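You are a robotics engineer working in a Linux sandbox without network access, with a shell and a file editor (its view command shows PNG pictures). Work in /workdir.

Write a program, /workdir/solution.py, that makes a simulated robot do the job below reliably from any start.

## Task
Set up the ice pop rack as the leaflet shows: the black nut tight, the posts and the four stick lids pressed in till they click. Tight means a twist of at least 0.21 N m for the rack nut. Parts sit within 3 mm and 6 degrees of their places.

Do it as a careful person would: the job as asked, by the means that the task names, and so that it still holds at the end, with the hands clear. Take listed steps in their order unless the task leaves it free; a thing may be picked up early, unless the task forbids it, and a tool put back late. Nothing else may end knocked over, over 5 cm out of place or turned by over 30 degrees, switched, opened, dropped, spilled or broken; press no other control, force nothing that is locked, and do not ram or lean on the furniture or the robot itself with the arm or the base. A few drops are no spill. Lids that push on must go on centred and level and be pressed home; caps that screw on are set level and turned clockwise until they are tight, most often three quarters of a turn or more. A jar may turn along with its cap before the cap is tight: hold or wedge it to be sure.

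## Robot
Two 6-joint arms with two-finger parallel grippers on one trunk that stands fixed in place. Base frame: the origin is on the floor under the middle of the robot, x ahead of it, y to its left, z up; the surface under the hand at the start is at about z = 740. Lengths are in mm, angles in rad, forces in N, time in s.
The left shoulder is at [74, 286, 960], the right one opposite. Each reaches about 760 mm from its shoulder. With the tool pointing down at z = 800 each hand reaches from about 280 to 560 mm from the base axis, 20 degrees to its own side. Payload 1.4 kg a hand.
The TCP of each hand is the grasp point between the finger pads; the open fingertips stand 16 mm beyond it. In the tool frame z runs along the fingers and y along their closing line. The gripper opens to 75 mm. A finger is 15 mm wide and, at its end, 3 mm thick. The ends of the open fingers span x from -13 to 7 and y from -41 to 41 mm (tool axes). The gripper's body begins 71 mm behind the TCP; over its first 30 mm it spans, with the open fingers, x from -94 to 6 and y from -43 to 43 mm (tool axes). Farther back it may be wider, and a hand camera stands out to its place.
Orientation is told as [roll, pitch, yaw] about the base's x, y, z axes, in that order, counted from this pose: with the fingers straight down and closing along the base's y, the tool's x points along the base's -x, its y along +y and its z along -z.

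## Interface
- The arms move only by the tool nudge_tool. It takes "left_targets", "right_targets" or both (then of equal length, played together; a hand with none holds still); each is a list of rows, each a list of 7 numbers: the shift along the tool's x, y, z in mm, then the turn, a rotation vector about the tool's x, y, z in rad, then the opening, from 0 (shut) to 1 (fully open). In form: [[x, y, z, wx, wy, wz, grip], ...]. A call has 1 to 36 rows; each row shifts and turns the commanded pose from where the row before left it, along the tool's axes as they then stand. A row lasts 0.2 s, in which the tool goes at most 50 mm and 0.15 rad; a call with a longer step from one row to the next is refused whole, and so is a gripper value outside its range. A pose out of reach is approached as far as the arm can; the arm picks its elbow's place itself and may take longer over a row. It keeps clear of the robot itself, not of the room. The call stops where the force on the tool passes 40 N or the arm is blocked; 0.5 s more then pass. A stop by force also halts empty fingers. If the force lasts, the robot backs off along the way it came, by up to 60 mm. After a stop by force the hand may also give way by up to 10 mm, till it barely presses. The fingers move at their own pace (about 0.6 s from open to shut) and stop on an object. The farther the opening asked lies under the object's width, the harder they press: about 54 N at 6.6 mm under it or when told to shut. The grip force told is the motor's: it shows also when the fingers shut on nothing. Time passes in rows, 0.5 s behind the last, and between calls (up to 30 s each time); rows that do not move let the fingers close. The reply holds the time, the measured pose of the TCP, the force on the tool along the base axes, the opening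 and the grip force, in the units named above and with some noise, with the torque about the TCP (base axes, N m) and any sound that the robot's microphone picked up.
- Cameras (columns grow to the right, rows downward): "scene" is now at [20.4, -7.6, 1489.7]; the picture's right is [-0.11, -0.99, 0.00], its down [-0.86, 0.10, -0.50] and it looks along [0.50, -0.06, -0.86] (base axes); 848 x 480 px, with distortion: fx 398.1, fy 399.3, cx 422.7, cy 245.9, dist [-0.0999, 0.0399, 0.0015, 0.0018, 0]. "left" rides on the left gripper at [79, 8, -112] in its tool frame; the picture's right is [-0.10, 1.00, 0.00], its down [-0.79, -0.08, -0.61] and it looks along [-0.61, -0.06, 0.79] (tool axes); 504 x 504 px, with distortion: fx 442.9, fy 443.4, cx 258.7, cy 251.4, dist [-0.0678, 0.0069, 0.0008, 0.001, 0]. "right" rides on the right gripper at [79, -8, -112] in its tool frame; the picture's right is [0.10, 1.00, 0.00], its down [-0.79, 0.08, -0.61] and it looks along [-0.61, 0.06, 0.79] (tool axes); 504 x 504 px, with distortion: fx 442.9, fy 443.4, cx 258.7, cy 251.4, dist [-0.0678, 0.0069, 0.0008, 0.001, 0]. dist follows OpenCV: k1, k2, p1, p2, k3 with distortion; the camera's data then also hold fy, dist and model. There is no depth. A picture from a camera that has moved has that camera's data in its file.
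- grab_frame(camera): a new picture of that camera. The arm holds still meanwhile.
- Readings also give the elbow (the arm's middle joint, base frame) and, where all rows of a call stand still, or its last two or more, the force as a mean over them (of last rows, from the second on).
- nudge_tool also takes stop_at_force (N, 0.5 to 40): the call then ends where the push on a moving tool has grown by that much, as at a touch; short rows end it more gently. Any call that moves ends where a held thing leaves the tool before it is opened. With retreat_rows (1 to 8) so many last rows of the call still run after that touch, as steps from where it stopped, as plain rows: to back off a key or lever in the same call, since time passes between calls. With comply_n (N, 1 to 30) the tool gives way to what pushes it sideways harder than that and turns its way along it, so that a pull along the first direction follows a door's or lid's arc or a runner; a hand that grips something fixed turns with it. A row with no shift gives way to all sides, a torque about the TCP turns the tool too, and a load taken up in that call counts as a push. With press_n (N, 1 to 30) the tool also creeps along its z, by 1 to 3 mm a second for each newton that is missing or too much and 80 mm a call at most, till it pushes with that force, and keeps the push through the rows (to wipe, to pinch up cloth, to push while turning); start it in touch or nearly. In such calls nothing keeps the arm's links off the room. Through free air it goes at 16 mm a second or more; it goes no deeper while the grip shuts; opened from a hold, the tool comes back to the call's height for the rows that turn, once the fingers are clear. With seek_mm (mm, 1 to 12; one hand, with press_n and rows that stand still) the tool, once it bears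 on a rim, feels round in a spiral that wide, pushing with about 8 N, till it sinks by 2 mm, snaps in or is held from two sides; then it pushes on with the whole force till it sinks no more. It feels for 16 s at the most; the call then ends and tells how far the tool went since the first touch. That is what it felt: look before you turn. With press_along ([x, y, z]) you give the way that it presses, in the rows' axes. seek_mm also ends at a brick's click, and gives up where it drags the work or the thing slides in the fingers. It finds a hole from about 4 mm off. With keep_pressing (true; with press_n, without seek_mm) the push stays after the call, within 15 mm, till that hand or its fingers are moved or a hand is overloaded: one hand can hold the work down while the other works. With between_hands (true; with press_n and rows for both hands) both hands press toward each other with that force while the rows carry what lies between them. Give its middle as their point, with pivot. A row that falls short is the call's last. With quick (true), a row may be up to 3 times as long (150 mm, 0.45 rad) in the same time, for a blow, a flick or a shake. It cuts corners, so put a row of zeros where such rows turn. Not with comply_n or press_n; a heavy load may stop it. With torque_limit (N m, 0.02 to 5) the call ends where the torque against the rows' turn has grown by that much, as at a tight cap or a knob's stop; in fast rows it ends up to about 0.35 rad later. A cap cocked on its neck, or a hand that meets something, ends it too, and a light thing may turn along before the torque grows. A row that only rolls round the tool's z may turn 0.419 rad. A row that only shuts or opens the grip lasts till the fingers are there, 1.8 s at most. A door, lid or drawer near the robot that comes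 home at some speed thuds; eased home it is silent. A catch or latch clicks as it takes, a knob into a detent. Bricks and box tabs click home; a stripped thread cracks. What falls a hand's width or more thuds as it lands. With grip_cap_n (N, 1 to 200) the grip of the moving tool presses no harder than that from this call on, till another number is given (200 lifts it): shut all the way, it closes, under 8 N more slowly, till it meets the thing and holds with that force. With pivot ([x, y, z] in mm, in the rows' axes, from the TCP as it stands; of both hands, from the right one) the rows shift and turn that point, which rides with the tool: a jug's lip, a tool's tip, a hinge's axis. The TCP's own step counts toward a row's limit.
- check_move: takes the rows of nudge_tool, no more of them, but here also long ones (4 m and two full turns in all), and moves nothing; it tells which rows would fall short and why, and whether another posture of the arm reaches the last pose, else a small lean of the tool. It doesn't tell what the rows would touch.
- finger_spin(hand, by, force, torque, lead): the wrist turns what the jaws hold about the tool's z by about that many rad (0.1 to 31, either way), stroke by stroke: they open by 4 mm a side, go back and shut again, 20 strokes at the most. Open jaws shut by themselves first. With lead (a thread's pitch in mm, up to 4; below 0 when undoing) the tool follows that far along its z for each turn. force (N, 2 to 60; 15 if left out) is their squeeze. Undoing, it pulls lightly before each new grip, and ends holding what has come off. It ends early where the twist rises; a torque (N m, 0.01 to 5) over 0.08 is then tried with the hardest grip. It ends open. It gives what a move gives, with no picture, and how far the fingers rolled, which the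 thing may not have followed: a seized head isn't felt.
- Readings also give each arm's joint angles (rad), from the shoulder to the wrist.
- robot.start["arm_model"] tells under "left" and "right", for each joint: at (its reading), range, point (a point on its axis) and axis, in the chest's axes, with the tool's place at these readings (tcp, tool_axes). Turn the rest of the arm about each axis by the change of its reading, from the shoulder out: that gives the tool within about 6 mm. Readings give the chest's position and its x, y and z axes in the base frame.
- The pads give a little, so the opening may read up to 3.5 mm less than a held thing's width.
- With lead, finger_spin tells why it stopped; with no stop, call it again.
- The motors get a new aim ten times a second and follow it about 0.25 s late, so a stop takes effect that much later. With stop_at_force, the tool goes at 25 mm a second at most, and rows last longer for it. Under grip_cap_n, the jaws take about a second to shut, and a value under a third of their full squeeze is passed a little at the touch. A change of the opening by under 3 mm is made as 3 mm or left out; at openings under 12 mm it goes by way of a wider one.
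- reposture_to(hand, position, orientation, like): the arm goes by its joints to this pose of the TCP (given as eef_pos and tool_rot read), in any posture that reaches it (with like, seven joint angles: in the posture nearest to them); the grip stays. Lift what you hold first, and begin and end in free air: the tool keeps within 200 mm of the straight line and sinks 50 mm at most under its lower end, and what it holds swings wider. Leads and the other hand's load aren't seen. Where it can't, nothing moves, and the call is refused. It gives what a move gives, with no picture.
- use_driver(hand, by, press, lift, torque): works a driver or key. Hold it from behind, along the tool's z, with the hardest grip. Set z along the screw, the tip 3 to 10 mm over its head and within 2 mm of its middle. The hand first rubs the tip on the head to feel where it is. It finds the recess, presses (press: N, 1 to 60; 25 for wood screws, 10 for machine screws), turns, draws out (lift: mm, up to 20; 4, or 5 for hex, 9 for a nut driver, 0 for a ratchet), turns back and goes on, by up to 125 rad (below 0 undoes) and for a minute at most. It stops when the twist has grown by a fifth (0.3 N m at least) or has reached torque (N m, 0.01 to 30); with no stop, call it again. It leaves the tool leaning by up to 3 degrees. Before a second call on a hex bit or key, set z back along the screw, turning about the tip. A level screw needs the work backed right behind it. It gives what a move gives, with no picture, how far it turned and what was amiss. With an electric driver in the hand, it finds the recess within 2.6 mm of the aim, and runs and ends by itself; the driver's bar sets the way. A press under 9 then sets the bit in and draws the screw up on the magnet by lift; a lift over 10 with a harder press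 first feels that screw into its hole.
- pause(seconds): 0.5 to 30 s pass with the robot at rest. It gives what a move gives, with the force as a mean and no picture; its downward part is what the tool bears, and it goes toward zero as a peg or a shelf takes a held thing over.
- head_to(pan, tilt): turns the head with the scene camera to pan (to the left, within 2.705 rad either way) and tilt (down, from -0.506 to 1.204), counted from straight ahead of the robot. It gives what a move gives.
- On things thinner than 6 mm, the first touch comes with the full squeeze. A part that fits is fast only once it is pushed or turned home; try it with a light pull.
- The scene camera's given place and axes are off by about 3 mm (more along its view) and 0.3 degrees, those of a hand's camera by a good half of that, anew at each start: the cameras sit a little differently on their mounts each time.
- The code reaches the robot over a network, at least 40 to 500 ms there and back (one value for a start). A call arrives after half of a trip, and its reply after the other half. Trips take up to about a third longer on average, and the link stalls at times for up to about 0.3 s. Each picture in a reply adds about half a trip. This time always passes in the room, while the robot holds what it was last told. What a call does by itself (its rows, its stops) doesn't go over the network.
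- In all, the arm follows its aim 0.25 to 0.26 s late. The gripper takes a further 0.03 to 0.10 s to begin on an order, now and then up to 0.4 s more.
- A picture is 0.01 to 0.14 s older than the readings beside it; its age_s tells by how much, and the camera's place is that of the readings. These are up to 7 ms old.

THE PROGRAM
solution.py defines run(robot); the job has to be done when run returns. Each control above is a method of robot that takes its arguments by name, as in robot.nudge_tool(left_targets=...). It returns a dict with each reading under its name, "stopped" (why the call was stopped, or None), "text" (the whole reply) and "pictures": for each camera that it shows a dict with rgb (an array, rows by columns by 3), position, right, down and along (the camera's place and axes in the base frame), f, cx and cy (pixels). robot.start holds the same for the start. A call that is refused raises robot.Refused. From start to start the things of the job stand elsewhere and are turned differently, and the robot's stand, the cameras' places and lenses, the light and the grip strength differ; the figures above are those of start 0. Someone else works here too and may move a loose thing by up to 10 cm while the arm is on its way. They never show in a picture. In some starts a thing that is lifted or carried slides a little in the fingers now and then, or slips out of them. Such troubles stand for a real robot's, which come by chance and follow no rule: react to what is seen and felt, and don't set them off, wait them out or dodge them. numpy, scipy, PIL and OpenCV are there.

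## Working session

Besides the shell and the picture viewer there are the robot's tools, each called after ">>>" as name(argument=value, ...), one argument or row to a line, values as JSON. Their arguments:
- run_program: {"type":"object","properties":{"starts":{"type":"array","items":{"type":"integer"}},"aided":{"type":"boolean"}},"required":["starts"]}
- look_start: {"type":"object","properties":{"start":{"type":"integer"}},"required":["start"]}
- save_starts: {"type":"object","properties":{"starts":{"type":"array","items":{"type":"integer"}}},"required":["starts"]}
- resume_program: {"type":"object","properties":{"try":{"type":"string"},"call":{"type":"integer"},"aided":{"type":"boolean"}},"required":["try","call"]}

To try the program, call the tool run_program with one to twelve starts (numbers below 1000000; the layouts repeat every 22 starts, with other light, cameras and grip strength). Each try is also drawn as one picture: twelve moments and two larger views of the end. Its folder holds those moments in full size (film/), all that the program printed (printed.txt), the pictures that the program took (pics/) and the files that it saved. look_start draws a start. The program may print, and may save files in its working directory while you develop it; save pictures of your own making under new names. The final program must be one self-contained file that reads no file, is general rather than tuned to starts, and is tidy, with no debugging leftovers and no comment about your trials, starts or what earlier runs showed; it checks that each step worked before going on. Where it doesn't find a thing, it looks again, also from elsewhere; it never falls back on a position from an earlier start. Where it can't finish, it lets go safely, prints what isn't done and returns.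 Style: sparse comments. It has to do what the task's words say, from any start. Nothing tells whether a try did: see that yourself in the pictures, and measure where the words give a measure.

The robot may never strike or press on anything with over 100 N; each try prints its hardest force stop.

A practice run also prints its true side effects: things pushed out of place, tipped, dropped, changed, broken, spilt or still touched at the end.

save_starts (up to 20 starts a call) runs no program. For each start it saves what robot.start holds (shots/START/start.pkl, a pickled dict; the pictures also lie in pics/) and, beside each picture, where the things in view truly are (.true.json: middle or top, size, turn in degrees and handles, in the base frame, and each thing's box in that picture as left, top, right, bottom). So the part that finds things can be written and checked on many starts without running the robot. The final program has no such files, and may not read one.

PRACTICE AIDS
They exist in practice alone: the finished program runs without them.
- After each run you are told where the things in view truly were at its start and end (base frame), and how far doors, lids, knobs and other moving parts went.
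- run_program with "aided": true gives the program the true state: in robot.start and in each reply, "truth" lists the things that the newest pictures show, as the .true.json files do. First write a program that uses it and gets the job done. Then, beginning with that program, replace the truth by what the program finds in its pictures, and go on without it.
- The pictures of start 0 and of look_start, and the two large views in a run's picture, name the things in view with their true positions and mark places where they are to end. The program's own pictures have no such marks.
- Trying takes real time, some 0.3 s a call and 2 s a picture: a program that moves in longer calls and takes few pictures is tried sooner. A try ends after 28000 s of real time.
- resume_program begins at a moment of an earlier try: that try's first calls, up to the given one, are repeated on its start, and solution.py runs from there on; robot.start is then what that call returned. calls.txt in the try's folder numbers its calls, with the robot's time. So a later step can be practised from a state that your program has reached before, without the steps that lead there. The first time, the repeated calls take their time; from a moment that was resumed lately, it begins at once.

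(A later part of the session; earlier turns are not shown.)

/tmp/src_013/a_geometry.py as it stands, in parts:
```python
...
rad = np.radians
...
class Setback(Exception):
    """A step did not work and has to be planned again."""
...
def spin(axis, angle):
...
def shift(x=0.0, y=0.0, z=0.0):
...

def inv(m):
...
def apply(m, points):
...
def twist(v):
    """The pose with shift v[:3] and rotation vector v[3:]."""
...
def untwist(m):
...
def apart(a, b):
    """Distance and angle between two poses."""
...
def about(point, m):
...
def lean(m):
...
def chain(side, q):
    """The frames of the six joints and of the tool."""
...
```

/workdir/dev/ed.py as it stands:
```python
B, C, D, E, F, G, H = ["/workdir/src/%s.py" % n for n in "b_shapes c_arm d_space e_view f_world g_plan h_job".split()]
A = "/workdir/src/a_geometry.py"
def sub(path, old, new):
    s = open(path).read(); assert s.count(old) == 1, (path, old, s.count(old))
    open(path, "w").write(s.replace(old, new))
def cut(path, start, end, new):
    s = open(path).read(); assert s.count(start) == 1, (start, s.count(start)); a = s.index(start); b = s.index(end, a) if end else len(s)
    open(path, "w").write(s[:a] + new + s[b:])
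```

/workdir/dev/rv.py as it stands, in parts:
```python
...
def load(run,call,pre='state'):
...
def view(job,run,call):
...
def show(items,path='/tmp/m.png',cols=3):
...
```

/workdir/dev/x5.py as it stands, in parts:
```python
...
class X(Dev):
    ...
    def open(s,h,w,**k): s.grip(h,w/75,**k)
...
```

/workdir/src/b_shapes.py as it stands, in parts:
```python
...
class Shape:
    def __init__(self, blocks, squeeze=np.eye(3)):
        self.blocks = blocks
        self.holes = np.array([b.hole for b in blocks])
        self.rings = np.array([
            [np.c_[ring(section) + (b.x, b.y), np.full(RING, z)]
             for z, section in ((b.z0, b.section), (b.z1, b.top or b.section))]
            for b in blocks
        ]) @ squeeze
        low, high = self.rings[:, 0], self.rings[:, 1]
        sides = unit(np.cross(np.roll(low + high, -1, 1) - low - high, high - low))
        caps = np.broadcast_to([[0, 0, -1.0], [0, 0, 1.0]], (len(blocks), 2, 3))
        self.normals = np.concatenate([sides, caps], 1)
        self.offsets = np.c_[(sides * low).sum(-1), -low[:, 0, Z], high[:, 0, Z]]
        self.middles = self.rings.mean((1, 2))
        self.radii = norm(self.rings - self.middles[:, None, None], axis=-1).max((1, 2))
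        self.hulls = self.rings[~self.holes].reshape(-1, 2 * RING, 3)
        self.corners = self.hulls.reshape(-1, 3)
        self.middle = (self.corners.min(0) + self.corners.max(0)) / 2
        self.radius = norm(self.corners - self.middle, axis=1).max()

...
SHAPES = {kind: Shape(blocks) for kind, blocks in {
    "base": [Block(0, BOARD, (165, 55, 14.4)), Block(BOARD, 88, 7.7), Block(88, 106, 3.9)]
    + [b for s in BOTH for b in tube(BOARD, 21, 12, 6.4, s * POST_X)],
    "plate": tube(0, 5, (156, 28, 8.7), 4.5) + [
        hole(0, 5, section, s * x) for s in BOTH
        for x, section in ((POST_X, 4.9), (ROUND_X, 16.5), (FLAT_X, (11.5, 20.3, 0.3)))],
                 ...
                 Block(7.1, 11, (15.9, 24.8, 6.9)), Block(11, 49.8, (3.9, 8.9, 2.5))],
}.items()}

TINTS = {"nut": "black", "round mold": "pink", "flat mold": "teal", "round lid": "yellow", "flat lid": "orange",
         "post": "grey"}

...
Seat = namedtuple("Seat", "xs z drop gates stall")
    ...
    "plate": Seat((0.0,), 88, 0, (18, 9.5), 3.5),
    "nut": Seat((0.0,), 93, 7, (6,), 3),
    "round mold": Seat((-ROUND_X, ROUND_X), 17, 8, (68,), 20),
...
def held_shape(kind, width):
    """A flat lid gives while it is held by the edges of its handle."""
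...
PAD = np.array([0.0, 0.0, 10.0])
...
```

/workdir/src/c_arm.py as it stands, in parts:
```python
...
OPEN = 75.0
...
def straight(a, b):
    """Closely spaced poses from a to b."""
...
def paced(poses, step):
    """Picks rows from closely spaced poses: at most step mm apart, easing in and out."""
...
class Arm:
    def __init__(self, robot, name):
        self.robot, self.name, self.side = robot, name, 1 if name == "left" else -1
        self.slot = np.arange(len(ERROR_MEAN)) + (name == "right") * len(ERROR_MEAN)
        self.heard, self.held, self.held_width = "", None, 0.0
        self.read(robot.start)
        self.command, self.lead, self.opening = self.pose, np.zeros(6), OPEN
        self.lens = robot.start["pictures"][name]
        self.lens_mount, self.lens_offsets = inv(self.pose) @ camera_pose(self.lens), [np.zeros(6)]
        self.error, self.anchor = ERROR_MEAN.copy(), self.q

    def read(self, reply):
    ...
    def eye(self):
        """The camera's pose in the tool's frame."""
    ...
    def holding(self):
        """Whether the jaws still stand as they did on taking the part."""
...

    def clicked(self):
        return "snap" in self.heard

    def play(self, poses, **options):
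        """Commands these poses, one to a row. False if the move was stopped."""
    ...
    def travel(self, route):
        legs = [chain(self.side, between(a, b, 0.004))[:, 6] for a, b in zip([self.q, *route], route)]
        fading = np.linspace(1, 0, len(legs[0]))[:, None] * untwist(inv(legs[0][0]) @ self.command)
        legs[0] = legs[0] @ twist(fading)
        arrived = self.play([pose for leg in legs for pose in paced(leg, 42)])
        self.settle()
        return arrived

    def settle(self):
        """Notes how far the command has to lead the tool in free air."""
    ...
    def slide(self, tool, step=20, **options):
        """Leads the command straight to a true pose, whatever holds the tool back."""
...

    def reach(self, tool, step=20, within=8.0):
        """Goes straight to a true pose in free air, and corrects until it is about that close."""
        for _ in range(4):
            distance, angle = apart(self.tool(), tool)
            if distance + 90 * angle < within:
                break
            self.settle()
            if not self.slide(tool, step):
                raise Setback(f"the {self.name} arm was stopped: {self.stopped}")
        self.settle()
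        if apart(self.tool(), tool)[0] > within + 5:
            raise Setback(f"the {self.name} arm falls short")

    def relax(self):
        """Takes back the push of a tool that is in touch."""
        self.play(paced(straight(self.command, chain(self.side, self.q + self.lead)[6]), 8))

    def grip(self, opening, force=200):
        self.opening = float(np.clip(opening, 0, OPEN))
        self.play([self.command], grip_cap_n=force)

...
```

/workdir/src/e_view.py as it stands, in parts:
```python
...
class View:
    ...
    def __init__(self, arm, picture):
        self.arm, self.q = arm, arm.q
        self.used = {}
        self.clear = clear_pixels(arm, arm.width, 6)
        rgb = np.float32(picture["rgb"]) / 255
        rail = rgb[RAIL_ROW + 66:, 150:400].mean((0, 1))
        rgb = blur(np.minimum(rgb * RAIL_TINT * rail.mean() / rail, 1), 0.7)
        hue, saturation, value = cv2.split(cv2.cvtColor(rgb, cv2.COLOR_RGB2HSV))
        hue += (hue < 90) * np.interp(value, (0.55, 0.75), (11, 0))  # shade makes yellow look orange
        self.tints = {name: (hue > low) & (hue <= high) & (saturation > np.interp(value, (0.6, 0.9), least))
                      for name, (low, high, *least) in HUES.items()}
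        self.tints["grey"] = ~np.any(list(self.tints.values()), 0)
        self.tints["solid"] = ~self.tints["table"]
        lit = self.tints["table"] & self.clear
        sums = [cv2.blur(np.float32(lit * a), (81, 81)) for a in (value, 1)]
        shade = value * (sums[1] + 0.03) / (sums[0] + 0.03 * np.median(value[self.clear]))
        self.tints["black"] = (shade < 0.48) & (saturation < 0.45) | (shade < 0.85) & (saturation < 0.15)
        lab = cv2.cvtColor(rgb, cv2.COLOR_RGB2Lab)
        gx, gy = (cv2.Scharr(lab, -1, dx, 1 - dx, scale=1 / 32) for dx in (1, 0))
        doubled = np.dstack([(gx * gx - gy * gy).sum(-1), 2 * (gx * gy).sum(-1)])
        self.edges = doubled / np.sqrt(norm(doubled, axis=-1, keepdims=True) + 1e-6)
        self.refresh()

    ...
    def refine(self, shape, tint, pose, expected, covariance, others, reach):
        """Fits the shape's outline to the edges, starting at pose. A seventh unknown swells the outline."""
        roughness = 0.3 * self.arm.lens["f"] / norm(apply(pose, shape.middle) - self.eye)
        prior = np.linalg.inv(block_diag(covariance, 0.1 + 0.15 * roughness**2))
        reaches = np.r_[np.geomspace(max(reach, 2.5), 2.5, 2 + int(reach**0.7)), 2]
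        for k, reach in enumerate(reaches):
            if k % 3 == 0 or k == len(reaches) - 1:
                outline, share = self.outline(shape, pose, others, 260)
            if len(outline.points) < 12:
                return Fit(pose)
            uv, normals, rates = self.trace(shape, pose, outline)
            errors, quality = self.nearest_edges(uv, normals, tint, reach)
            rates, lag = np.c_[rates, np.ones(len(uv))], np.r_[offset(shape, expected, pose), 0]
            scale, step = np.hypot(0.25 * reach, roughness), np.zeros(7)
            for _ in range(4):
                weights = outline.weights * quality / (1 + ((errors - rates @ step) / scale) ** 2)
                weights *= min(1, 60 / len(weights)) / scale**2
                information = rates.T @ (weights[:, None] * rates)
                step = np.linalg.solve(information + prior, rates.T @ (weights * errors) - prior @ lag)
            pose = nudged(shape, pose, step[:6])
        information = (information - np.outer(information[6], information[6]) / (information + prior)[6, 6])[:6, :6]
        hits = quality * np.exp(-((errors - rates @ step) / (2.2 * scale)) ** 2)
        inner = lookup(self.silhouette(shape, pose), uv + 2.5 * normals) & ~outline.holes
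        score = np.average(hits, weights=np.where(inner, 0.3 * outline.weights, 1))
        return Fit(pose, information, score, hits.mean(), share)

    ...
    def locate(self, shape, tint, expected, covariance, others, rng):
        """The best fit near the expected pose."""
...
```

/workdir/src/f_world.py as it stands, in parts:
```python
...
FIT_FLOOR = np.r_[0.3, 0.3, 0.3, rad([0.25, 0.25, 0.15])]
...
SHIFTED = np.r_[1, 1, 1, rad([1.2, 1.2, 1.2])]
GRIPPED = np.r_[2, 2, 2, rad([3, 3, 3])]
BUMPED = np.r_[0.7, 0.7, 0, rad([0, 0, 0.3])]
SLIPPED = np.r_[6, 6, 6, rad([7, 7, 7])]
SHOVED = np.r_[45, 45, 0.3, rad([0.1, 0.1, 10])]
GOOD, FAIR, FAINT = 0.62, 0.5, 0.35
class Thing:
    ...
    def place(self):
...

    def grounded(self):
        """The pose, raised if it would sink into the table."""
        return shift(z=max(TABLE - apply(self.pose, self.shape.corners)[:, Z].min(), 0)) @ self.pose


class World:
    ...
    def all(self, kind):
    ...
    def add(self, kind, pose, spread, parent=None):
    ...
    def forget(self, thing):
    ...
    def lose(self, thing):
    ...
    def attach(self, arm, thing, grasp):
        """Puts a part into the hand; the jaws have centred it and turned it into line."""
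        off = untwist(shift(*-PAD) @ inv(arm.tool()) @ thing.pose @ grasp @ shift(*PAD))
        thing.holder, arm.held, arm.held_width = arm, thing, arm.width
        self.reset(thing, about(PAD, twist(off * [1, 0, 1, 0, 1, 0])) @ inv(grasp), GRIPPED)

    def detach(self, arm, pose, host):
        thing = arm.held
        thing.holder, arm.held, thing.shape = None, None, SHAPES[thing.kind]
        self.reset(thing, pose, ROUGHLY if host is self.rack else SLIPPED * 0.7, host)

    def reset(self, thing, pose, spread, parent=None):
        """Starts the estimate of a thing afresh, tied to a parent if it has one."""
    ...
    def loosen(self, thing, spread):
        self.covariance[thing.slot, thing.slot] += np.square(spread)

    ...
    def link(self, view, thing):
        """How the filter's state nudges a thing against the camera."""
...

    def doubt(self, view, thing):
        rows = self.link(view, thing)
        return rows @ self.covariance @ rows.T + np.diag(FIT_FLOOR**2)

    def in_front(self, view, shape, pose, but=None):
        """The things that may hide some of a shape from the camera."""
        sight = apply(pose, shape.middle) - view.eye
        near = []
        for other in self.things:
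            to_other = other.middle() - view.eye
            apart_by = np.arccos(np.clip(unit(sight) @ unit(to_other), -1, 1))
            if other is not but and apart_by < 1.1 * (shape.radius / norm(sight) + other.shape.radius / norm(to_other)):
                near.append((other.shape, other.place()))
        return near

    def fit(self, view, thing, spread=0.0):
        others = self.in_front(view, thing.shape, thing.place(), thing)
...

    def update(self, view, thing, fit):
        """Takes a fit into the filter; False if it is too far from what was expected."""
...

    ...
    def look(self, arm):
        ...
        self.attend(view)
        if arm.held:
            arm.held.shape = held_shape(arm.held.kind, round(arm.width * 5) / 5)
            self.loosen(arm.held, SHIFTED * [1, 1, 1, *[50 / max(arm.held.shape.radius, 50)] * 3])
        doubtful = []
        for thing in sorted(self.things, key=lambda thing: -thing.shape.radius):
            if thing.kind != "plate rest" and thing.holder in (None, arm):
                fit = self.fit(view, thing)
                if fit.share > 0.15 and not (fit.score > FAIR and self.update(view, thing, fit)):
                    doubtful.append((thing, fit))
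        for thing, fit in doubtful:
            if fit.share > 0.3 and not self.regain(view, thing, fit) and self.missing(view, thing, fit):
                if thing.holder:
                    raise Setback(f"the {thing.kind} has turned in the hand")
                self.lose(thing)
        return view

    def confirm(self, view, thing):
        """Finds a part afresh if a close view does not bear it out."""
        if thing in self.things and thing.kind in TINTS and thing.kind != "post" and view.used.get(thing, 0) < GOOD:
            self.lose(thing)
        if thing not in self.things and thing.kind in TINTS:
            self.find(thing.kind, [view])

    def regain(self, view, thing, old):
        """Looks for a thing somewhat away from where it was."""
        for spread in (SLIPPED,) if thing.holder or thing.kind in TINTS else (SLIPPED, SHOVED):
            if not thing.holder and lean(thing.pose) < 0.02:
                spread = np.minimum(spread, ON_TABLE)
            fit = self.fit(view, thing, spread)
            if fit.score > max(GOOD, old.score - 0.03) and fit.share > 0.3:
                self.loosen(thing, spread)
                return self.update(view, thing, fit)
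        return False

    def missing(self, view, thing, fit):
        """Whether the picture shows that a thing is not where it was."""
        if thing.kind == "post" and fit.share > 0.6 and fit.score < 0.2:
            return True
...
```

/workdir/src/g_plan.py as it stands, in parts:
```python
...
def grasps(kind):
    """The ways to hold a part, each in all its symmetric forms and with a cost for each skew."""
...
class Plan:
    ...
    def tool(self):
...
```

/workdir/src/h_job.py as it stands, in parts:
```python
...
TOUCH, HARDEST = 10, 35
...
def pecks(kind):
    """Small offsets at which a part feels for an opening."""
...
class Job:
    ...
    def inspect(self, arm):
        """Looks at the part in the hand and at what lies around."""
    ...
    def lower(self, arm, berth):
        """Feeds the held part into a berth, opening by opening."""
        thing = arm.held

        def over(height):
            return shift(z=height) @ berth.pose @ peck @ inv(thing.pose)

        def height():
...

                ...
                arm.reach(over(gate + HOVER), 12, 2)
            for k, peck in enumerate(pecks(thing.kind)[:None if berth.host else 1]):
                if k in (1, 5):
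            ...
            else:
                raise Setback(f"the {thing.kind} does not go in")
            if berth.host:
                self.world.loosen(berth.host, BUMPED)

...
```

```bash
cd /workdir; for r in 013_start0 013_start1 013_start2 013_start3 016_start6 016_start7 016_start8 016_start9 016_start10 016_start11; do echo "== $r"; awk '/J.pick nut/{p=1} /J.screw/{p=0} p' runs/$r/log.txt | sed -E 's/  +/ /g; s/\[ /[/g; s/lag \[[^]]*\] \[[^]]*\] //; s/Tz [-0-9.]* //' | grep -E "pick|w 2[789].[0-9] +grip|J.put|stop_a.*|look" | grep -vE "w 4[0-9]" | cut -c1-125 | head -12; done
```

```text
== 013_start0
107 0.0 J.pick nut[298.7 -72.8 751.9] l0 right w29 pitch10 skew0 cost0.0
109 0.0 look 0.3s nut 0.72 d1.2;
113 198.2 - r 1 at [297.6 -72.7 762.7] F [-0.5 -1.4 0.3] w 28.8 grip_c=200 
115 0.0 look 0.3s nut 0.77 d1.6;
115 0.0 J.put nut[298.1 -70.6 775.2] l0 right w29 pitch10 skew0 cost0.0
117 0.0 look 0.4s base 0.65 d1.0; mold board 0.60 d1.3; nut 0.85 d0.3;
122 208.5 - r 5 at [416.9 -104.7 862.3] F [0.1 0.1 0.6] w 28.8 held [419.2 -102.9 840. ] stop_a=10 
== 013_start1
148 0.0 J.pick nut[313.5 417.6 750.6] l0 left w29 pitch20 skew0 cost0.1
150 0.0 look 0.2s flat mold 0.65 d0.8; nut 0.62 d0.7;
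156 274.1 - l 1 at [314.4 414.5 762. ] F [0.5 0.3 0.6] w 28.9 grip_c=200 
158 0.0 look 0.3s flat mold 0.60 d0.9; nut 0.84 d0.8;
158 0.0 J.put nut[317. 416. 774.6] l1 left w29 pitch20 skew0 cost0.1
160 0.0 look 0.3s base 0.72 d0.7; flat lid 0.84 d0.8; nut 0.88 d0.2;
165 287.0 - l 4 at [423.1 -46.1 865.8] F [-1.6 2. 2.6] w 28.8 held [426. -46.8 843.9] stop_a=10 
167 0.0 look 0.3s base 0.73 d0.7; flat lid 0.81 d0.6; nut 0.85 d0.2;
170 292.9 - l 5 at [423.4 -45.5 863. ] F [-0.3 0.6 -0.3] w 28.8 held [426.4 -46.2 840.9] stop_a=10 
== 013_start2
122 0.0 J.pick nut[421.8 398. 750.7] l0 left w29 pitch20 skew0 cost0.1
125 0.0 look 0.4s mold board 0.75 d1.6; flat mold 0.75 d2.4; nut 0.62 d1.6;
125 0.0 J.pick nut[422.5 397.9 750.1] l0 left w29 pitch20 skew0 cost0.1
127 0.0 look 0.2s mold board 0.81 d0.8; flat mold 0.81 d1.4; nut 0.62 d0.9;
132 241.2 - l 1 at [419.6 398.7 762.6] F [-1.4 -0.4 0.2] w 28.6 grip_c=200 
134 0.0 look 0.2s mold board 0.80 d0.3; nut 0.82 d0.8;
134 0.0 J.put nut[422.6 397.4 773.9] l1 left w29 pitch20 skew0 cost0.1
136 0.0 look 0.4s base 0.78 d2.6; lid board 0.86 d2.9; flat lid 0.62 d3.3; round lid 0.70 d3.1; round lid 0.85 d3.2; nut 0.87
139 251.7 - l 5 at [417.7 -44.1 863.3] F [-2.1 2.5 2.2] w 28.6 held [418.8 -47.4 840.3] stop_a=10 
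== 013_start3
136 0.0 J.pick nut[220.5 272.4 750. ] l0 left w29 pitch20 skew0 cost0.1
138 0.0 look 0.3s mold board 0.79 d2.3; nut 0.70 d2.3;
144 289.7 - l 1 at [222.2 273.6 762.6] F [0.5 -0.5 0.7] w 28.3 grip_c=200 
146 0.0 look 0.4s BAD nut 0.47/0.64
146 0.0 J.put nut[221. 271.8 775.2] l0 left w29 pitch20 skew0 cost0.1
148 0.0 look 0.3s base 0.85 d2.1; nut 0.69 d0.7;
153 304.1 - l 5 at [362.6 -48.4 863.3] F [-1.3 0.3 1.2] w 28.3 held [361.1 -50.5 841.2] stop_a=10 
154 305.2 - l 1 at [362.5 -48.4 863.2] F [0.5 -0.2 3.9] w 28.2 held [361. -50.5 841.1] stop_a=10 
== 016_start6
424 0.0 J.pick nut[410.5 429.9 750.4] l0 left w29 pitch10 skew0 cost0.0
426 0.0 look 0.3s round mold 0.89 d0.8; nut 0.78 d1.0;
431 1126.1 - l 1 at [410.3 428.7 763.1] F [-0.2 0. -0.4] w 28.5 grip_c=200 
433 0.0 look 0.2s round mold 0.85 d0.9; nut 0.89 d1.0;
433 0.0 J.put nut[411.7 428.9 773.8] l1 left w29 pitch10 skew0 cost0.0
435 0.0 look 0.3s base 0.75 d0.7; nut 0.84 d1.0;
440 1139.7 - l 4 at [417.4 1.1 863.8] F [0.9 0.6 1.2] w 28.5 held [419.5 -0.2 840.2] stop_a=10 
== 016_start7
124 0.0 J.pick nut[257.6 112.5 750.5] l0 right w29 pitch0 skew0 cost0.0
127 0.0 look 0.4s round mold 0.57 d0.5; nut 0.62 d0.5;
131 278.3 - r 1 at [258.1 111.9 762.7] F [0.1 -1.4 0.8] w 28.6 grip_c=200 
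133 0.0 look 0.3s nut 0.71 d0.5; BAD round mold 0.29/0.37
133 0.0 J.put nut[259.6 111.7 774. ] l0 right w29 pitch0 skew0 cost0.0
135 0.0 look 0.3s base 0.80 d1.0; nut 0.74 d0.2;
139 290.2 - r 5 at [410.8 -47.4 866. ] F [-0.7 -2.4 5.1] w 28.6 held [410.3 -46.6 842.6] stop_a=10 
140 291.2 - r 1 at [410.9 -47.5 865.1] F [-0.2 0.1 1. ] w 28.6 held [410.4 -46.8 841.7] stop_a=10 
== 016_start8
214 0.0 J.pick nut[464.8 236.7 758.1] l0 left w29 pitch30 skew0 cost0.1
216 0.0 look 0.3s mold board 0.72 d0.0; flat mold 0.78 d0.2; flat mold 0.72 d0.3; nut 0.81 d0.1;
221 350.3 - l 1 at [461.4 235. 768.9] F [-0.5 -0.4 1.8] w 28.6 grip_c=200 
223 0.0 look 0.3s mold board 0.74 d0.6; flat mold 0.59 d0.5; flat mold 0.72 d0.7; nut 0.86 d0.4;
223 0.0 J.put nut[465.5 237.6 782. ] l1 left w29 pitch30 skew0 cost0.1
225 0.0 look 0.3s base 0.72 d0.8; nut 0.88 d0.2;
228 0.0 look 0.3s base 0.68 d0.3; nut 0.87 d0.1;
231 361.7 - l 5 at [462.5 -42.6 865.1] F [-2.2 2.5 3.9] w 28.6 held [466.4 -43.8 843. ] stop_a=10 
232 362.5 - l 1 at [462.6 -42.4 865. ] F [-2.5 2.4 2.5] w 28.6 held [466.6 -43.6 842.9] stop_a=10 
== 016_start9
131 0.0 J.pick nut[261.2 13.6 750.7] l0 right w29 pitch0 skew0 cost0.0
133 0.0 look 0.3s mold board 0.88 d2.6; nut 0.67 d2.1;
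141 251.3 - r 1 at [259.9 13.3 762.8] F [0.9 1. 1.9] w 28.7 grip_c=200 
143 0.0 look 0.2s nut 0.77 d1.2;
143 0.0 J.put nut[258.8 14. 774. ] l0 right w29 pitch0 skew0 cost0.0
145 0.0 look 0.4s base 0.80 d2.0; round lid 0.90 d2.2; nut 0.78 d0.2;
148 260.1 - r 5 at [361.5 -153.1 862.7] F [1.1 0.6 2.2] w 28.7 held [362.9 -151.7 840.2] stop_a=10 
== 016_start10
 97 0.0 J.pick nut[223.8 202.4 750.7] l0 left w29 pitch0 skew0 cost0.0
 99 0.0 look 0.3s nut 0.64 d0.1;
104 188.3 - l 1 at [223.4 203. 762.9] F [-0.1 0.1 0.3] w 28.8 grip_c=200 
106 0.0 look 0.3s nut 0.76 d0.7;
106 0.0 J.put nut[224. 204.7 774.4] l2 left w29 pitch0 skew0 cost0.0
108 0.0 look 0.4s base 0.79 d0.8; nut 0.78 d0.3;
110 196.7 - l 5 at [367.3 50.4 866.2] F [-0.8 0.6 -0.3] w 28.8 held [367.5 50.9 842.6] stop_a=10 stopped in row 5 (left hand)
111 197.9 - l 3 at [368.1 51.8 863.2] F [-1. -0.4 -0.6] w 28.8 held [368.3 52.5 839.6] stop_a=10 
== 016_start11
 93 0.0 J.pick nut[281.1 425.3 749.7] l0 left w29 pitch20 skew0 cost0.1
 95 0.0 look 0.3s flat mold 0.61 d1.2; nut 0.76 d1.1;
 99 187.6 - l 1 at [280. 427.2 762.7] F [0. 0. 2.5] w 28.5 grip_c=200 
101 0.0 look 0.4s flat mold 0.61 d2.3; nut 0.70 d2.9;
101 0.0 J.put nut[281. 425.2 771.8] l7 left w29 pitch20 skew0 cost0.1
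103 0.0 look 0.4s base 0.85 d0.4; nut 0.71 d0.5;
106 197.8 - l 5 at [361.1 -49.6 869. ] F [-0.2 0.5 2.8] w 28.5 held [360.5 -51.8 843.4] stop_a=10 
107 198.6 - l 1 at [361.1 -49.6 869. ] F [0.6 0.7 3.5] w 28.5 held [360.5 -51.8 843.4] stop_a=10 
109 0.0 look 0.3s base 0.85 d0.7; nut 0.71 d0.3;
112 203.6 - l 5 at [362.2 -49.1 869. ] F [-1.2 0.6 2. ] w 28.5 held [362. -51. 843.1] stop_a=10 
113 204.4 - l 1 at [362.2 -49.2 869. ] F [-1.1 1.3 2.6] w 28.5 held [362. -51.1 843.1] stop_a=10 
117 209.1 - l 5 at [360.9 -51.4 869.5] F [0.5 1.4 3.5] w 28.5 held [360.4 -53.2 843.6] stop_a=10 
```

```bash
cd /workdir/dev; python - <<'EOF'
from ed import *
# --- arm
sub(C,'''        self.heard, self.held, self.held_width = "", None, 0.0
        self.read(robot.start)
        self.command, self.lead, self.opening = self.pose, np.zeros(6), OPEN
''','''        self.heard, self.held, self.grasp, self.held_width = "", None, None, 0.0
        self.read(robot.start)
        self.command, self.opening = self.pose, OPEN
        self.lead = self.free_lead = np.zeros(6)
''')
sub(C,'''    def clicked(self):''','''    def squared(self, pose):
        """A held part's pose, keeping only the slide and the turn that the shut jaws allow."""
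        off = untwist(shift(*-PAD) @ pose @ self.grasp @ shift(*PAD))
        return about(PAD, twist(off * [1, 0, 1, 0, 1, 0])) @ inv(self.grasp)

    def clicked(self):''')
sub(C,'''        self.settle()
        return arrived
''','''        self.settle()
        self.free_lead = self.lead
        return arrived
''')
cut(C,'''    def reach(self''','''    def relax(self''','''    def near(self, tool, step, within):
        """Goes straight to a true pose and corrects until it is about that close; False if something is in the way."""
        for _ in range(4):
            distance, angle = apart(self.tool(), tool)
            if distance + 90 * angle < within:
                break
            self.settle()
            if not self.slide(tool, step) or apart(self.command, chain(self.side, self.q + self.free_lead)[6])[0] > 7:
                self.lead = self.free_lead
                self.relax()
                return False
        self.settle()
        return True

    def reach(self, tool, step, within):
        if not self.near(tool, step, within):
            raise Setback(f"the {self.name} arm is held back")

''')
sub(C,'''    def grip(self, opening''','''    def caught(self):
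        """Whether the held part resists a gentle wiggle."""
        middle, ends = shift(z=1) @ self.command, []
        for side in (6, -6, 0):
            self.play(paced(straight(self.command, middle @ shift(y=side)), 4))
            ends.append(self.tool())
        return apart(*ends[:2])[0] < 5.5

    def grip(self, opening''')
# --- world
sub(F,'''GRIPPED = np.r_[2, 2, 2, rad([3, 3, 3])]''','''GRIPPED = np.r_[2, 1, 2, rad([2, 3, 2])]
SLID = np.r_[4, 1.5, 4, rad([2.5, 3.5, 2.5])]
CREPT = np.r_[0.8, 0.4, 0.8, rad([0.6, 1.2, 0.6])]''')
sub(F,'''    def grounded(self):''','''    def scatter(self, spread):
        """The covariance of a nudge with this spread; a held thing turns about the pads."""
        lever = np.eye(6)
        if self.holder:
            lever[:3, 3:] = np.cross(np.eye(3), apply(self.pose, self.shape.middle) - PAD).T
        return (lever * np.square(spread)) @ lever.T

    def grounded(self):''')
cut(F,'''        off = untwist(shift(*-PAD) @ inv(arm.tool())''','''    def detach''','''        thing.holder, arm.held, arm.grasp, arm.held_width = arm, thing, grasp, arm.width
        self.reset(thing, arm.squared(inv(arm.tool()) @ thing.grounded()), GRIPPED)

''')
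sub(F,'''        self.covariance[thing.slot, thing.slot] += np.square(spread)''','''        self.covariance[np.ix_(thing.slot, thing.slot)] += thing.scatter(spread)''')
cut(F,'''    def doubt(self''','''    def in_front''','')
cut(F,'''    def fit(self, view''','''    def update(self''','''    def fit(self, view, thing, spread=0.0, pose=None):
        """Fits a thing near its pose, or near another, within the filter's doubt and a further spread."""
        pose, rows = thing.place() if pose is None else pose, self.link(view, thing)
        own = rows[:, thing.slot]
        doubt = rows @ self.covariance @ rows.T + own @ thing.scatter(spread) @ own.T + np.diag(FIT_FLOOR**2)
        return view.locate(thing.shape, thing.tint, pose, doubt, self.in_front(view, thing.shape, pose, thing), self.rng)

''')
cut(F,'''        if arm.held:
            arm.held.shape''','''    def confirm''','''        doubtful = []
        for thing in sorted(self.things, key=lambda thing: -thing.shape.radius):
            if thing.holder is arm:
                self.track(view, thing)
            elif thing.kind != "plate rest" and not thing.holder:
                fit = self.fit(view, thing)
                if fit.share > 0.15 and not (fit.score > FAIR and self.update(view, thing, fit)):
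                    doubtful.append((thing, fit))
        for thing, fit in doubtful:
            if fit.share > 0.3 and not self.regain(view, thing, fit) and self.missing(view, thing, fit):
                self.lose(thing)
        return view

    def track(self, view, thing):
        """Follows a held part, which may have slid or turned in the jaws."""
        def merit(other):
            return other.rank * min(other.share / max(fit.share, 0.25) + 0.2, 1)

        arm = thing.holder
        thing.shape = held_shape(thing.kind, round(arm.width * 5) / 5)
        self.loosen(thing, CREPT)
        fit = self.fit(view, thing)
        starts = arm.tool() @ about(PAD, spin(Y, np.linspace(-0.4, 0.4, 5))) @ arm.squared(thing.pose)
        wide = max((self.fit(view, thing, SLID, pose) for pose in starts), key=merit)
        wide = max(wide, self.fit(view, thing, GRIPPED, wide.pose), key=merit)
        if merit(wide) > merit(fit) + 0.06 and wide.score > FAIR and wide.share > 0.25:
            self.reset(thing, inv(arm.tool()) @ wide.pose, GRIPPED)
            fit = wide
        if fit.share > 0.15 and fit.score > FAIR:
            self.update(view, thing, fit)
        elif fit.share > 0.3 and self.missing(view, thing, fit):
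            raise Setback(f"the {thing.kind} has turned in the hand")

''')
sub(F,'''(SLIPPED,) if thing.holder or thing.kind in TINTS else (SLIPPED, SHOVED):
            if not thing.holder and lean(thing.pose) < 0.02:''','''(SLIPPED,) if thing.kind in TINTS else (SLIPPED, SHOVED):
            if lean(thing.pose) < 0.02:''')
# --- job
cut(H,'''            for k, peck in enumerate(pecks''','''            else:
                raise Setback(f"the {thing.kind} does not go in")''','''            level = gate + 3
            for k, peck in enumerate(pecks(thing.kind)[:None if berth.host else 1]):
                if k in (1, 5):
                    self.inspect(arm)
                arm.near(over(level), 8, 1.2)
                arm.slide(over(max(gate - 7, -2)), 4, stop_at_force=TOUCH)
                if last and gate > 5 and 1 < height() < gate - 2.5:
                    arm.slide(over(-1), 5, stop_at_force=TOUCH)
                if not arm.holding():
                    raise Setback(f"the {thing.kind} has slipped")
                through, level = height() < (berth.stall if last else gate - 2.5), max(gate, height()) + 3
                if arm.clicked() or through and not on_stud:
                    break
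                arm.relax()
                if through and arm.caught():
                    break
''')
sub(H,'''        """Feeds the held part into a berth, opening by opening."""
        thing = arm.held
''','''        """Feeds the held part into a berth, opening by opening."""
        thing = arm.held
        on_stud = thing.kind == "nut" and berth.host is not None
''')
sub(B,'''"nut": Seat((0.0,), 93, 7, (6,), 3),''','''"nut": Seat((0.0,), 93, 7, (6,), 4.5),''')
EOF
cat > r8.py <<'EOF'
"track() on the recorded first looks, starting from the nominal grasp"
from rv import *
D=pickle.load(open('held0.pkl','rb'))+pickle.load(open('held1.pkl','rb')); items=[]
for a in sys.argv[1:]:
    run,call=a.split(':'); d=[d for d in D if d['run'].endswith(run) and d['call']==int(call)][0]
    job=load(d['run'],d['state']); v=view(job,d['run'],d['call']); W=job.world; arm=v.arm; tool=arm.tool(); kind=d['kind']
    g=grasps(kind); seen=inv(tool)@v.camera@d['seen']; ps=np.degrees(np.arccos(-g.poses[:,0,2,2]))
    forms=g.poses[(np.abs(g.widths-d['w'])<.6)&(np.abs(ps-d['pitch'])<1)].reshape(-1,4,4); dd,aa=apart(inv(forms),seen); grasp=forms[(dd+50*aa).argmin()]
    for t in W.all(kind): W.forget(t)
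    t=W.add(kind,tool@inv(grasp),GRIPPED); W.attach(arm,t,grasp); t0=time.process_time()
    W.track(v,t); off=untwist(shift(*-PAD)@t.pose@grasp@shift(*PAD)); print(a,kind,v.used.get(t),off[:3],np.degrees(off[3:]),'%.1fs'%(time.process_time()-t0))
    items.append((v,[(t.shape,t.place())]))
show(items,cols=4)
EOF
python r8.py 6_start11:101 6_start11:103 6_start5:157 6_start5:162 6_start7:383 6_start7:332 6_start6:814 6_start7:107
```

```text
6_start11:101 nut 0.6720130351745714 [-3.12 -0.71  1.34] [ 1.31 -8.13  0.63] 0.8s
6_start11:103 nut 0.7070671287116783 [-1.27 -0.31  0.39] [-0.5  -0.79 -0.12] 0.8s
6_start5:157 plate 0.6455748523014416 [ 5.42  2.39 -7.18] [  6.   -22.16  -0.51] 1.3s
6_start5:162 plate 0.6240077009033317 [ 5.66  2.28 -7.14] [  5.74 -22.83  -0.39] 1.2s
6_start7:383 round lid 0.8973465100550863 [ 3.69 -0.04 12.82] [ -0.01 -23.69  -0.07] 0.7s
6_start7:332 round lid 0.6027426787478946 [ 0.57 -0.08  2.03] [-0.03 -0.2   0.07] 0.7s
6_start6:814 flat lid 0.851022577307401 [-1.59  0.03  1.4 ] [0.27 0.83 0.21] 0.5s
6_start7:107 plate 0.649731780531467 [ 1.02 -1.   -4.24] [ 0.4  -3.98 -0.46] 1.1s
```

View /tmp/m.png

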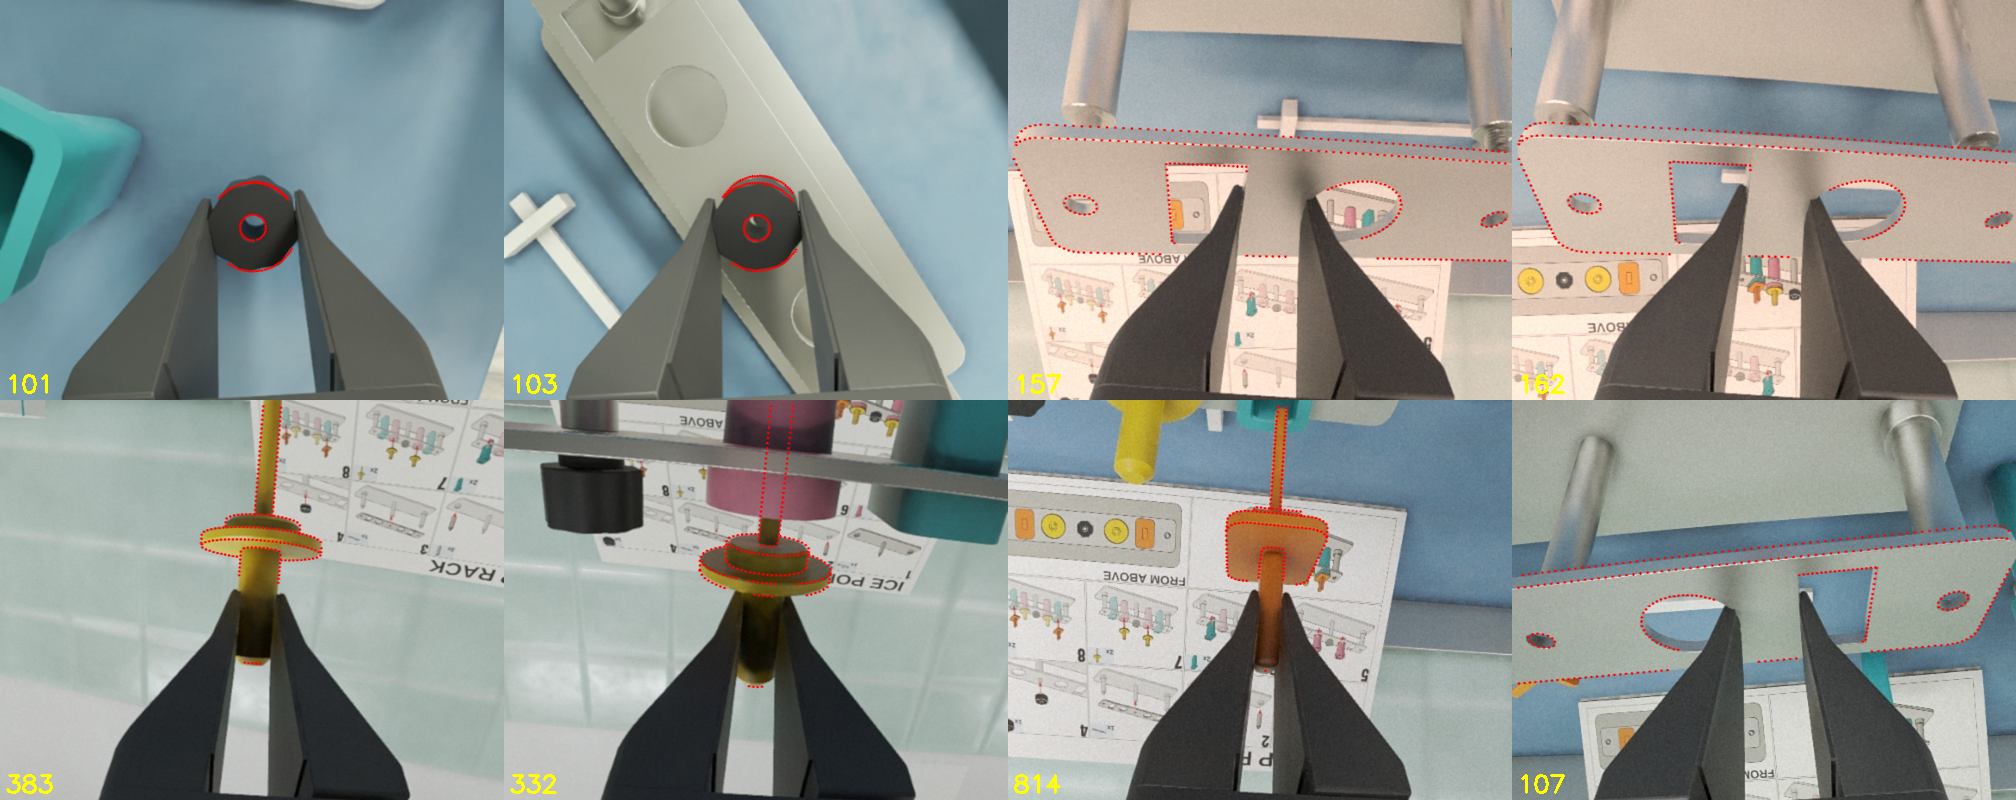

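```bash
cd /workdir/dev; python - <<'EOF'
from ed import *
sub(B,'''        self.blocks = blocks
''','''        self.blocks, self.roughness = blocks, 0.3
''')
sub(B,'''}.items()}

TINTS''','''}.items()}
SHAPES["nut"].roughness = 0.6  # its lobes are left out

TINTS''')
sub(E,'''roughness = 0.3 * self.arm''','''roughness = shape.roughness * self.arm''')
s=open('r8.py').read().replace("for a in sys.argv[1:]:","args=sys.argv[2:] if ':' in sys.argv[-1] else ['%s:%d'%(d['run'],d['call']) for d in D if d['kind']==sys.argv[-1]]\nSHAPES['nut'].roughness=float(sys.argv[1])\nfor a in args:").replace("v.used.get(t)","'%.2f'%v.used.get(t,0)").replace("show(items,cols=4)","show(items[:12],cols=4)")
open('r8.py','w').write(s)
EOF
export OMP_NUM_THREADS=1 OPENBLAS_NUM_THREADS=1; python r8.py .3 nut > o0.txt & python r8.py .7 nut > o1.txt; wait; paste <(cut -c5- o0.txt | sed -E 's/ +/ /g; s/ nut//') <(cut -d' ' -f3- o1.txt| sed -E 's/ +/ /g') | column -t -s$'\t'
```

```text
bash: column: command not found
```

```bash
cd /workdir/dev; paste <(cut -c5- o0.txt | sed -E 's/ +/ /g; s/ nut//; s/ [0-9.]+s$//') <(cut -d' ' -f3- o1.txt| sed -E 's/ +/ /g; s/ [0-9.]+s$//') | sed -E 's/([0-9]\.[0-9])[0-9]\b/\1/g'
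```

```text
start6:433 0.8 [-0.1 0.0 -0.1] [0.1 0.0 0. ]	0.9 [-0.2 0.0 -0.1] [ 0.0 0.0 -0.0]
start6:435 0.8 [-0.8 -0.0 0.7] [ 0.2 -0.5 -0.0]	0.9 [-0.6 0.0 0.3] [ 0.1 -0.5 -0.0]
start7:133 0.7 [0.1 0.0 0.5] [ 0.4 -0.5 -0.0]	0.8 [0.2 0.0 0.3] [ 0.0 -0.3 -0. ]
start7:135 0.7 [ 0.5 0.0 -0.0] [-0.1 -3.4 0.0]	0.8 [0.4 0.0 0.1] [-0.1 -2.6 0.0]
start2:134 0.8 [-0.0 -0.5 0.3] [ 0.0 0.9 -0.0]	0.8 [ 0.0 -0.4 0.2] [-0.0 0.9 -0. ]
start2:136 0.8 [-0.0 -0.4 0.4] [ 0.0 0.6 -0.0]	0.9 [ 0.0 -0.4 0.3] [-0.0 0.6 0. ]
start8:223 0.8 [ 0.1 -0.2 -0.1] [-0.1 -0.2 0.0]	0.9 [ 0.1 -0.2 -0.0] [-0.0 -0.7 -0. ]
start8:225 0.9 [-0.0 -0.2 0.1] [-0.0 -0.0 -0.0]	0.9 [ 0.0 -0.1 0.0] [-0.0 -0.4 0.0]
start8:228 0.8 [ 0.0 -0.2 0.0] [-0.0 -0.0 -0.0]	0.9 [ 0.0 -0.1 0.0] [ 0.0 -0.3 -0.0]
start9:143 0.8 [-1.1 0.9 -0.9] [ 0.0 -0.3 0.0]	0.8 [-1.1 0.8 -0.9] [ 0.3 -0.2 0. ]
start9:145 0.7 [-1.4 0.8 -0.5] [ 0.5 -0.3 -0.0]	0.8 [-1.2 0.8 -0.7] [ 0.3 -0.1 -0. ]
start10:106 0.7 [-0.3 0.1 0.4 ] [-0.9 -0.1 0.1]	0.8 [-0.2 0.0 0.2] [-0.2 -0.5 0.0]
start10:108 0.7 [-0.4 0.1 0.5] [-0.9 0.0 0.0]	0.8 [-0.3 0.1 0.3] [-0.3 0.0 0.0]
start11:101 0.6 [-3.1 -0.7 1.3] [ 1.3 -8.1 0.6]	0.7 [-2.2 -0.6 0.4] [ 0.8 -6.4 0.3]
start11:103 0.7 [-1.2 -0.3 0.3] [-0.5 -0.7 -0.1]	0.8 [-0.9 -0.3 -0.0] [-0.3 -0.6 -0.1 ]
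start11:109 0.7 [-1.2 -0.3 0.2] [-0.5 -0.6 -0.1]	0.8 [-0.9 -0.3 -0.1] [-0.3 -0.5 -0.0]
start3:146 0.6 [-2.8 0.0 2.1] [ 0.4 -6.5 -0.8]	0.6 [-2.9 0.0 1.8] [-0.0 -9.2 0.0]
start3:148 0.6 [ 0.5 0.4 -0.9] [ 0.2 -0.9 0.0]	0.7 [-0.1 0.4 -0.2] [ 0.1 -0.3 0.0]
```

```bash
cd /workdir/dev; python - <<'EOF'
from ed import *
sub(E,'''(shade < 0.48) & (saturation < 0.45) | (shade < 0.85) & (saturation < 0.15)''','''saturation < np.interp(shade, (0.45, 0.6, 0.85, 0.87), (0.45, 0.25, 0.15, 0))''')
cut(F,'''        fit = self.fit(view, thing)
        starts =''','''        if fit.share > 0.15 and fit.score > FAIR:''','''        fit, taken = self.fit(view, thing), self.fit(view, thing, GRIPPED, arm.tool() @ arm.taken)
        starts = arm.tool() @ about(PAD, spin(Y, np.linspace(-0.4, 0.4, 5))) @ arm.squared(thing.pose)
        wide = max((self.fit(view, thing, SLID, pose) for pose in starts), key=merit)
        wide = max(wide, self.fit(view, thing, GRIPPED, wide.pose), key=merit)
        other, margin = max((taken, 0.015), (wide, 0.06), key=lambda item: merit(item[0]) - item[1])
        if merit(other) - margin > merit(fit) and other.score > FAIR and other.share > 0.25:
            self.reset(thing, inv(arm.tool()) @ other.pose, GRIPPED)
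            fit = other
''')
sub(F,'''        self.reset(thing, arm.squared(inv(arm.tool()) @ thing.grounded()), GRIPPED)''','''        arm.taken = arm.squared(inv(arm.tool()) @ thing.grounded())
        self.reset(thing, arm.taken, GRIPPED)''')
sub(C,'''        self.heard, self.held, self.grasp, self.held_width = "", None, None, 0.0''','''        self.heard, self.held_width = "", 0.0
        self.held = self.grasp = self.taken = None''')
EOF
export OMP_NUM_THREADS=1 OPENBLAS_NUM_THREADS=1; python r8.py .6 nut > o0.txt & python r8.py .6 post > o1.txt; wait;  cat o0.txt o1.txt | cut -c5- | sed -E 's/ +/ /g; s/ [0-9.]+s$//' | sed -E 's/([0-9]\.[0-9])[0-9]\b/\1/g' | paste - - 
```

```text
start6:433 nut 0.9 [-0.2 0.0 -0.1] [ 0.0 0.1 -0.0]	start6:435 nut 0.9 [-0.6 0. 0.4] [ 0.1 -0.5 -0.0]
start7:133 nut 0.9 [0.2 0.0 0.3] [ 0.1 -0.4 -0.0]	start7:135 nut 0.8 [0.4 0.0 0.0] [-0.1 -2.8 0.0]
start2:134 nut 0.9 [ 0.0 -0.4 0.2] [-0.0 0.9 -0.0]	start2:136 nut 0.9 [-0.0 -0.4 0.3] [-0.0 0.6 -0. ]
start8:223 nut 0.9 [ 0.1 -0.2 -0. ] [-0.0 -0.7 -0.0]	start8:225 nut 0.9 [ 0.0 -0.1 0.1] [-0.0 -0.4 0.0]
start8:228 nut 0.9 [ 0.0 -0.1 0.0] [-0. -0.3 -0.0]	start9:143 nut 0.9 [-1.1 0.8 -0.8] [ 0.3 -0.3 0.0]
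start9:145 nut 0.8 [-1.2 0.8 -0.7] [ 0.4 -0.2 -0.0]	start10:106 nut 0.8 [-0.2 0.1 0.2] [-0.4 -0.6 0.0]
start10:108 nut 0.8 [-0.3 0.1 0.3] [-0.5 -0.0 0.0]	start11:101 nut 0.7 [-2.5 -0.6 0.6] [ 0.9 -6.9 0.4]
start11:103 nut 0.8 [-1.0 -0.3 0.0] [-0.3 -0.6 -0.1 ]	start11:109 nut 0.7 [-0.9 -0.3 -0.0] [-0.3 -0.5 -0.1 ]
start3:146 nut 0.7 [-0.2 0.1 -0.0] [-0.1 -0.1 -0.0]	start3:148 nut 0.7 [-0.0 0.4 -0.3] [ 0.2 -0.4 0.0]
start4:73 post 0.6 [-0.8 0.3 0.2] [ 0.2 -1.0 -0.1 ]	start4:99 post 0.7 [-1.8 0.2 0.5] [ 0.3 0.4 -0.1]
start5:37 post 0.8 [-2.3 -0.0 4.0] [-0.2 4.8 0.4]	start5:39 post 0.7 [-1.0 0.1 2.2] [ 0.1 -0.8 -0.0]
start5:47 post 0.6 [-3.2 -0.0 5.9 ] [0.8 5.2 0.4 ]	start5:99 post 0.7 [-1.7 0.9 -0.7] [ 0.1 1.3 -0.0]
start5:104 post 0.7 [-1.6 0.9 -0.8] [ 0.0 1.1 -0.0]	start5:128 post 0.5 [-0.5 -0.6 3.4] [ 0.0 -0.0 0.3]
start5:130 post 0.7 [ 0.4 -0.5 1.8] [-0.0 -1.2 -0.0]	start6:41 post 0.5 [-0.8 -0.1 -0.1] [-0.5 -0.9 0.3]
start6:178 post 0.6 [-1.5 -0.0 -0.5] [-0.2 -0.4 0.1]	start6:180 post 0.6 [-1.3 -0.0 -0.7] [-0.3 -0.8 0.1]
start6:188 post 0.7 [-1.2 0.1 -0.7] [-0.2 -1.1 0.1]	start6:341 post 0.6 [ 0.4 -0.0 8.2] [0.8 9.9 0.7]
start6:343 post 0.7 [0.3 0.1 7.9] [-0.1 9.2 0.0]	start6:360 post 0.6 [-0.8 0.0 0.9] [ 0.6 -0.2 -0.1]
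start6:362 post 0.5 [-0.7 0.1 0.6] [ 0.5 -0.4 -0.0]	start7:55 post 0.6 [-1.2 -0.3 1.3] [ 0.3 0.2 -0.1]
start7:57 post 0.6 [-0.9 -0.2 0.9] [ 0.0 0.0 -0.0]	start7:78 post 0.6 [-0.8 -0.4 0.3] [-0.4 -0.0 0.0]
start7:80 post 0.7 [-0.4 -0.5 -0.0] [-0.2 -0.6 0.0]	start2:36 post 0.7 [-0.0 -0.3 0.9 ] [-0.4 -0.9 0.3]
start2:38 post 0.6 [ 0.0 -0.3 0.7] [-0.5 -1.2 0.3]	start2:40 post 0.6 [ 0.1 -0.3 0.5] [-0.4 -1.2 0.2]
start2:59 post 0.6 [-1.8 -0.2 1.4] [-0.4 1.2 1.0]	start2:83 post 0.0 [0. 0. 0.] [ 0. -0. 0.]
start2:85 post 0.6 [-0.7 -0.7 -0.2] [ 0.5 -0.6 -0.1]	start8:35 post 0.5 [-0.0 -0.3 0.6] [ 0.1 -0.3 -0.1]
start8:37 post 0.6 [ 0.1 -0.3 1.2 ] [-0.0 -1.0 -0.0]	start8:44 post 0.6 [ 0.1 -0.5 1.6] [0.1 0.2 0.6]
start8:62 post 0.7 [-4.4 0.9 0.1] [-0.3 -1.2 0.0]	start8:69 post 0.6 [-3.0 0.6 -1.0] [-0.4 -1.6 0.0]
start8:91 post 0.7 [ 0.1 -0.4 0.9 ] [-0.4 0.0 0.0]	start8:93 post 0.6 [ 0.5 -0.4 0.4] [-0.3 -0.4 0.0]
start9:55 post 0.7 [0.1 1.5 0.4] [ 0.0 -1.2 0.0]	start9:57 post 0.6 [-0.2 1.5 1.0] [ 0.0 -0.7 0.0]
start9:60 post 0.6 [-0.3 1.5 1.1] [ 0.2 -0.7 0.0]	start9:83 post 0.7 [ 0.0 -0.2 -0.1] [-0.1 -0.8 0.0]
start9:85 post 0.6 [-1.2 -0.3 1.3] [0.1 0.0 0.2]	start10:35 post 0.5 [0.9 0.4 0.2] [ 0.2 -0.6 -0.0]
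start10:37 post 0.7 [-0.6 0.5 2.5 ] [0.4 0.9 0.2]	start10:59 post 0.5 [0.0 0.3 0.3] [ 0.2 -1.1 -0.0]
start10:61 post 0.6 [-0.6 0.3 1.1 ] [ 0.1 -0.2 -0.0]	start11:35 post 0.6 [ 0.0 -0.5 0.7] [-0.2 -0.4 0.0]
start11:37 post 0.5 [-0.5 -0.7 -1.5] [-0.1 -0.1 0.0]	start11:59 post 0.5 [-1.7 -0.8 0.0] [-0.6 -0.9 0.0]
start11:61 post 0.6 [-1.3 -0.6 -0.3] [-0.6 -0.9 0.0]	start3:54 post 0.0 [-0. 0. 0.] [0. 0. 0.]
start3:56 post 0.6 [-0.6 0.4 0.0] [ 0.0 -1.0 0.1 ]	start3:61 post 0.6 [-2.3 0.4 -0.4] [-0.3 0.0 0.1]
start3:89 post 0.7 [-0.3 0.4 0.3] [ 0.2 -0.5 -0.0]	start3:91 post 0.7 [-1.6 0.5 1.9] [ 0.0 0.4 -0.2]
```

```bash
cd /workdir/dev; python r8.py .6 6_start5:37 6_start5:39 6_start5:47 6_start8:62 6_start8:69 6_start6:341 6_start10:37 6_start11:101 >/dev/null; python -c "
import cv2,numpy as np
a=cv2.imread('/tmp/m.png'); t=[a[r*400+20:r*400+380,c*504+150:c*504+360] for r in range(2) for c in range(4)]
cv2.imwrite('/tmp/m.png',cv2.resize(np.hstack(t),None,fx=1.15,fy=1.15,interpolation=cv2.INTER_CUBIC))"
```

```text
(no output)
```

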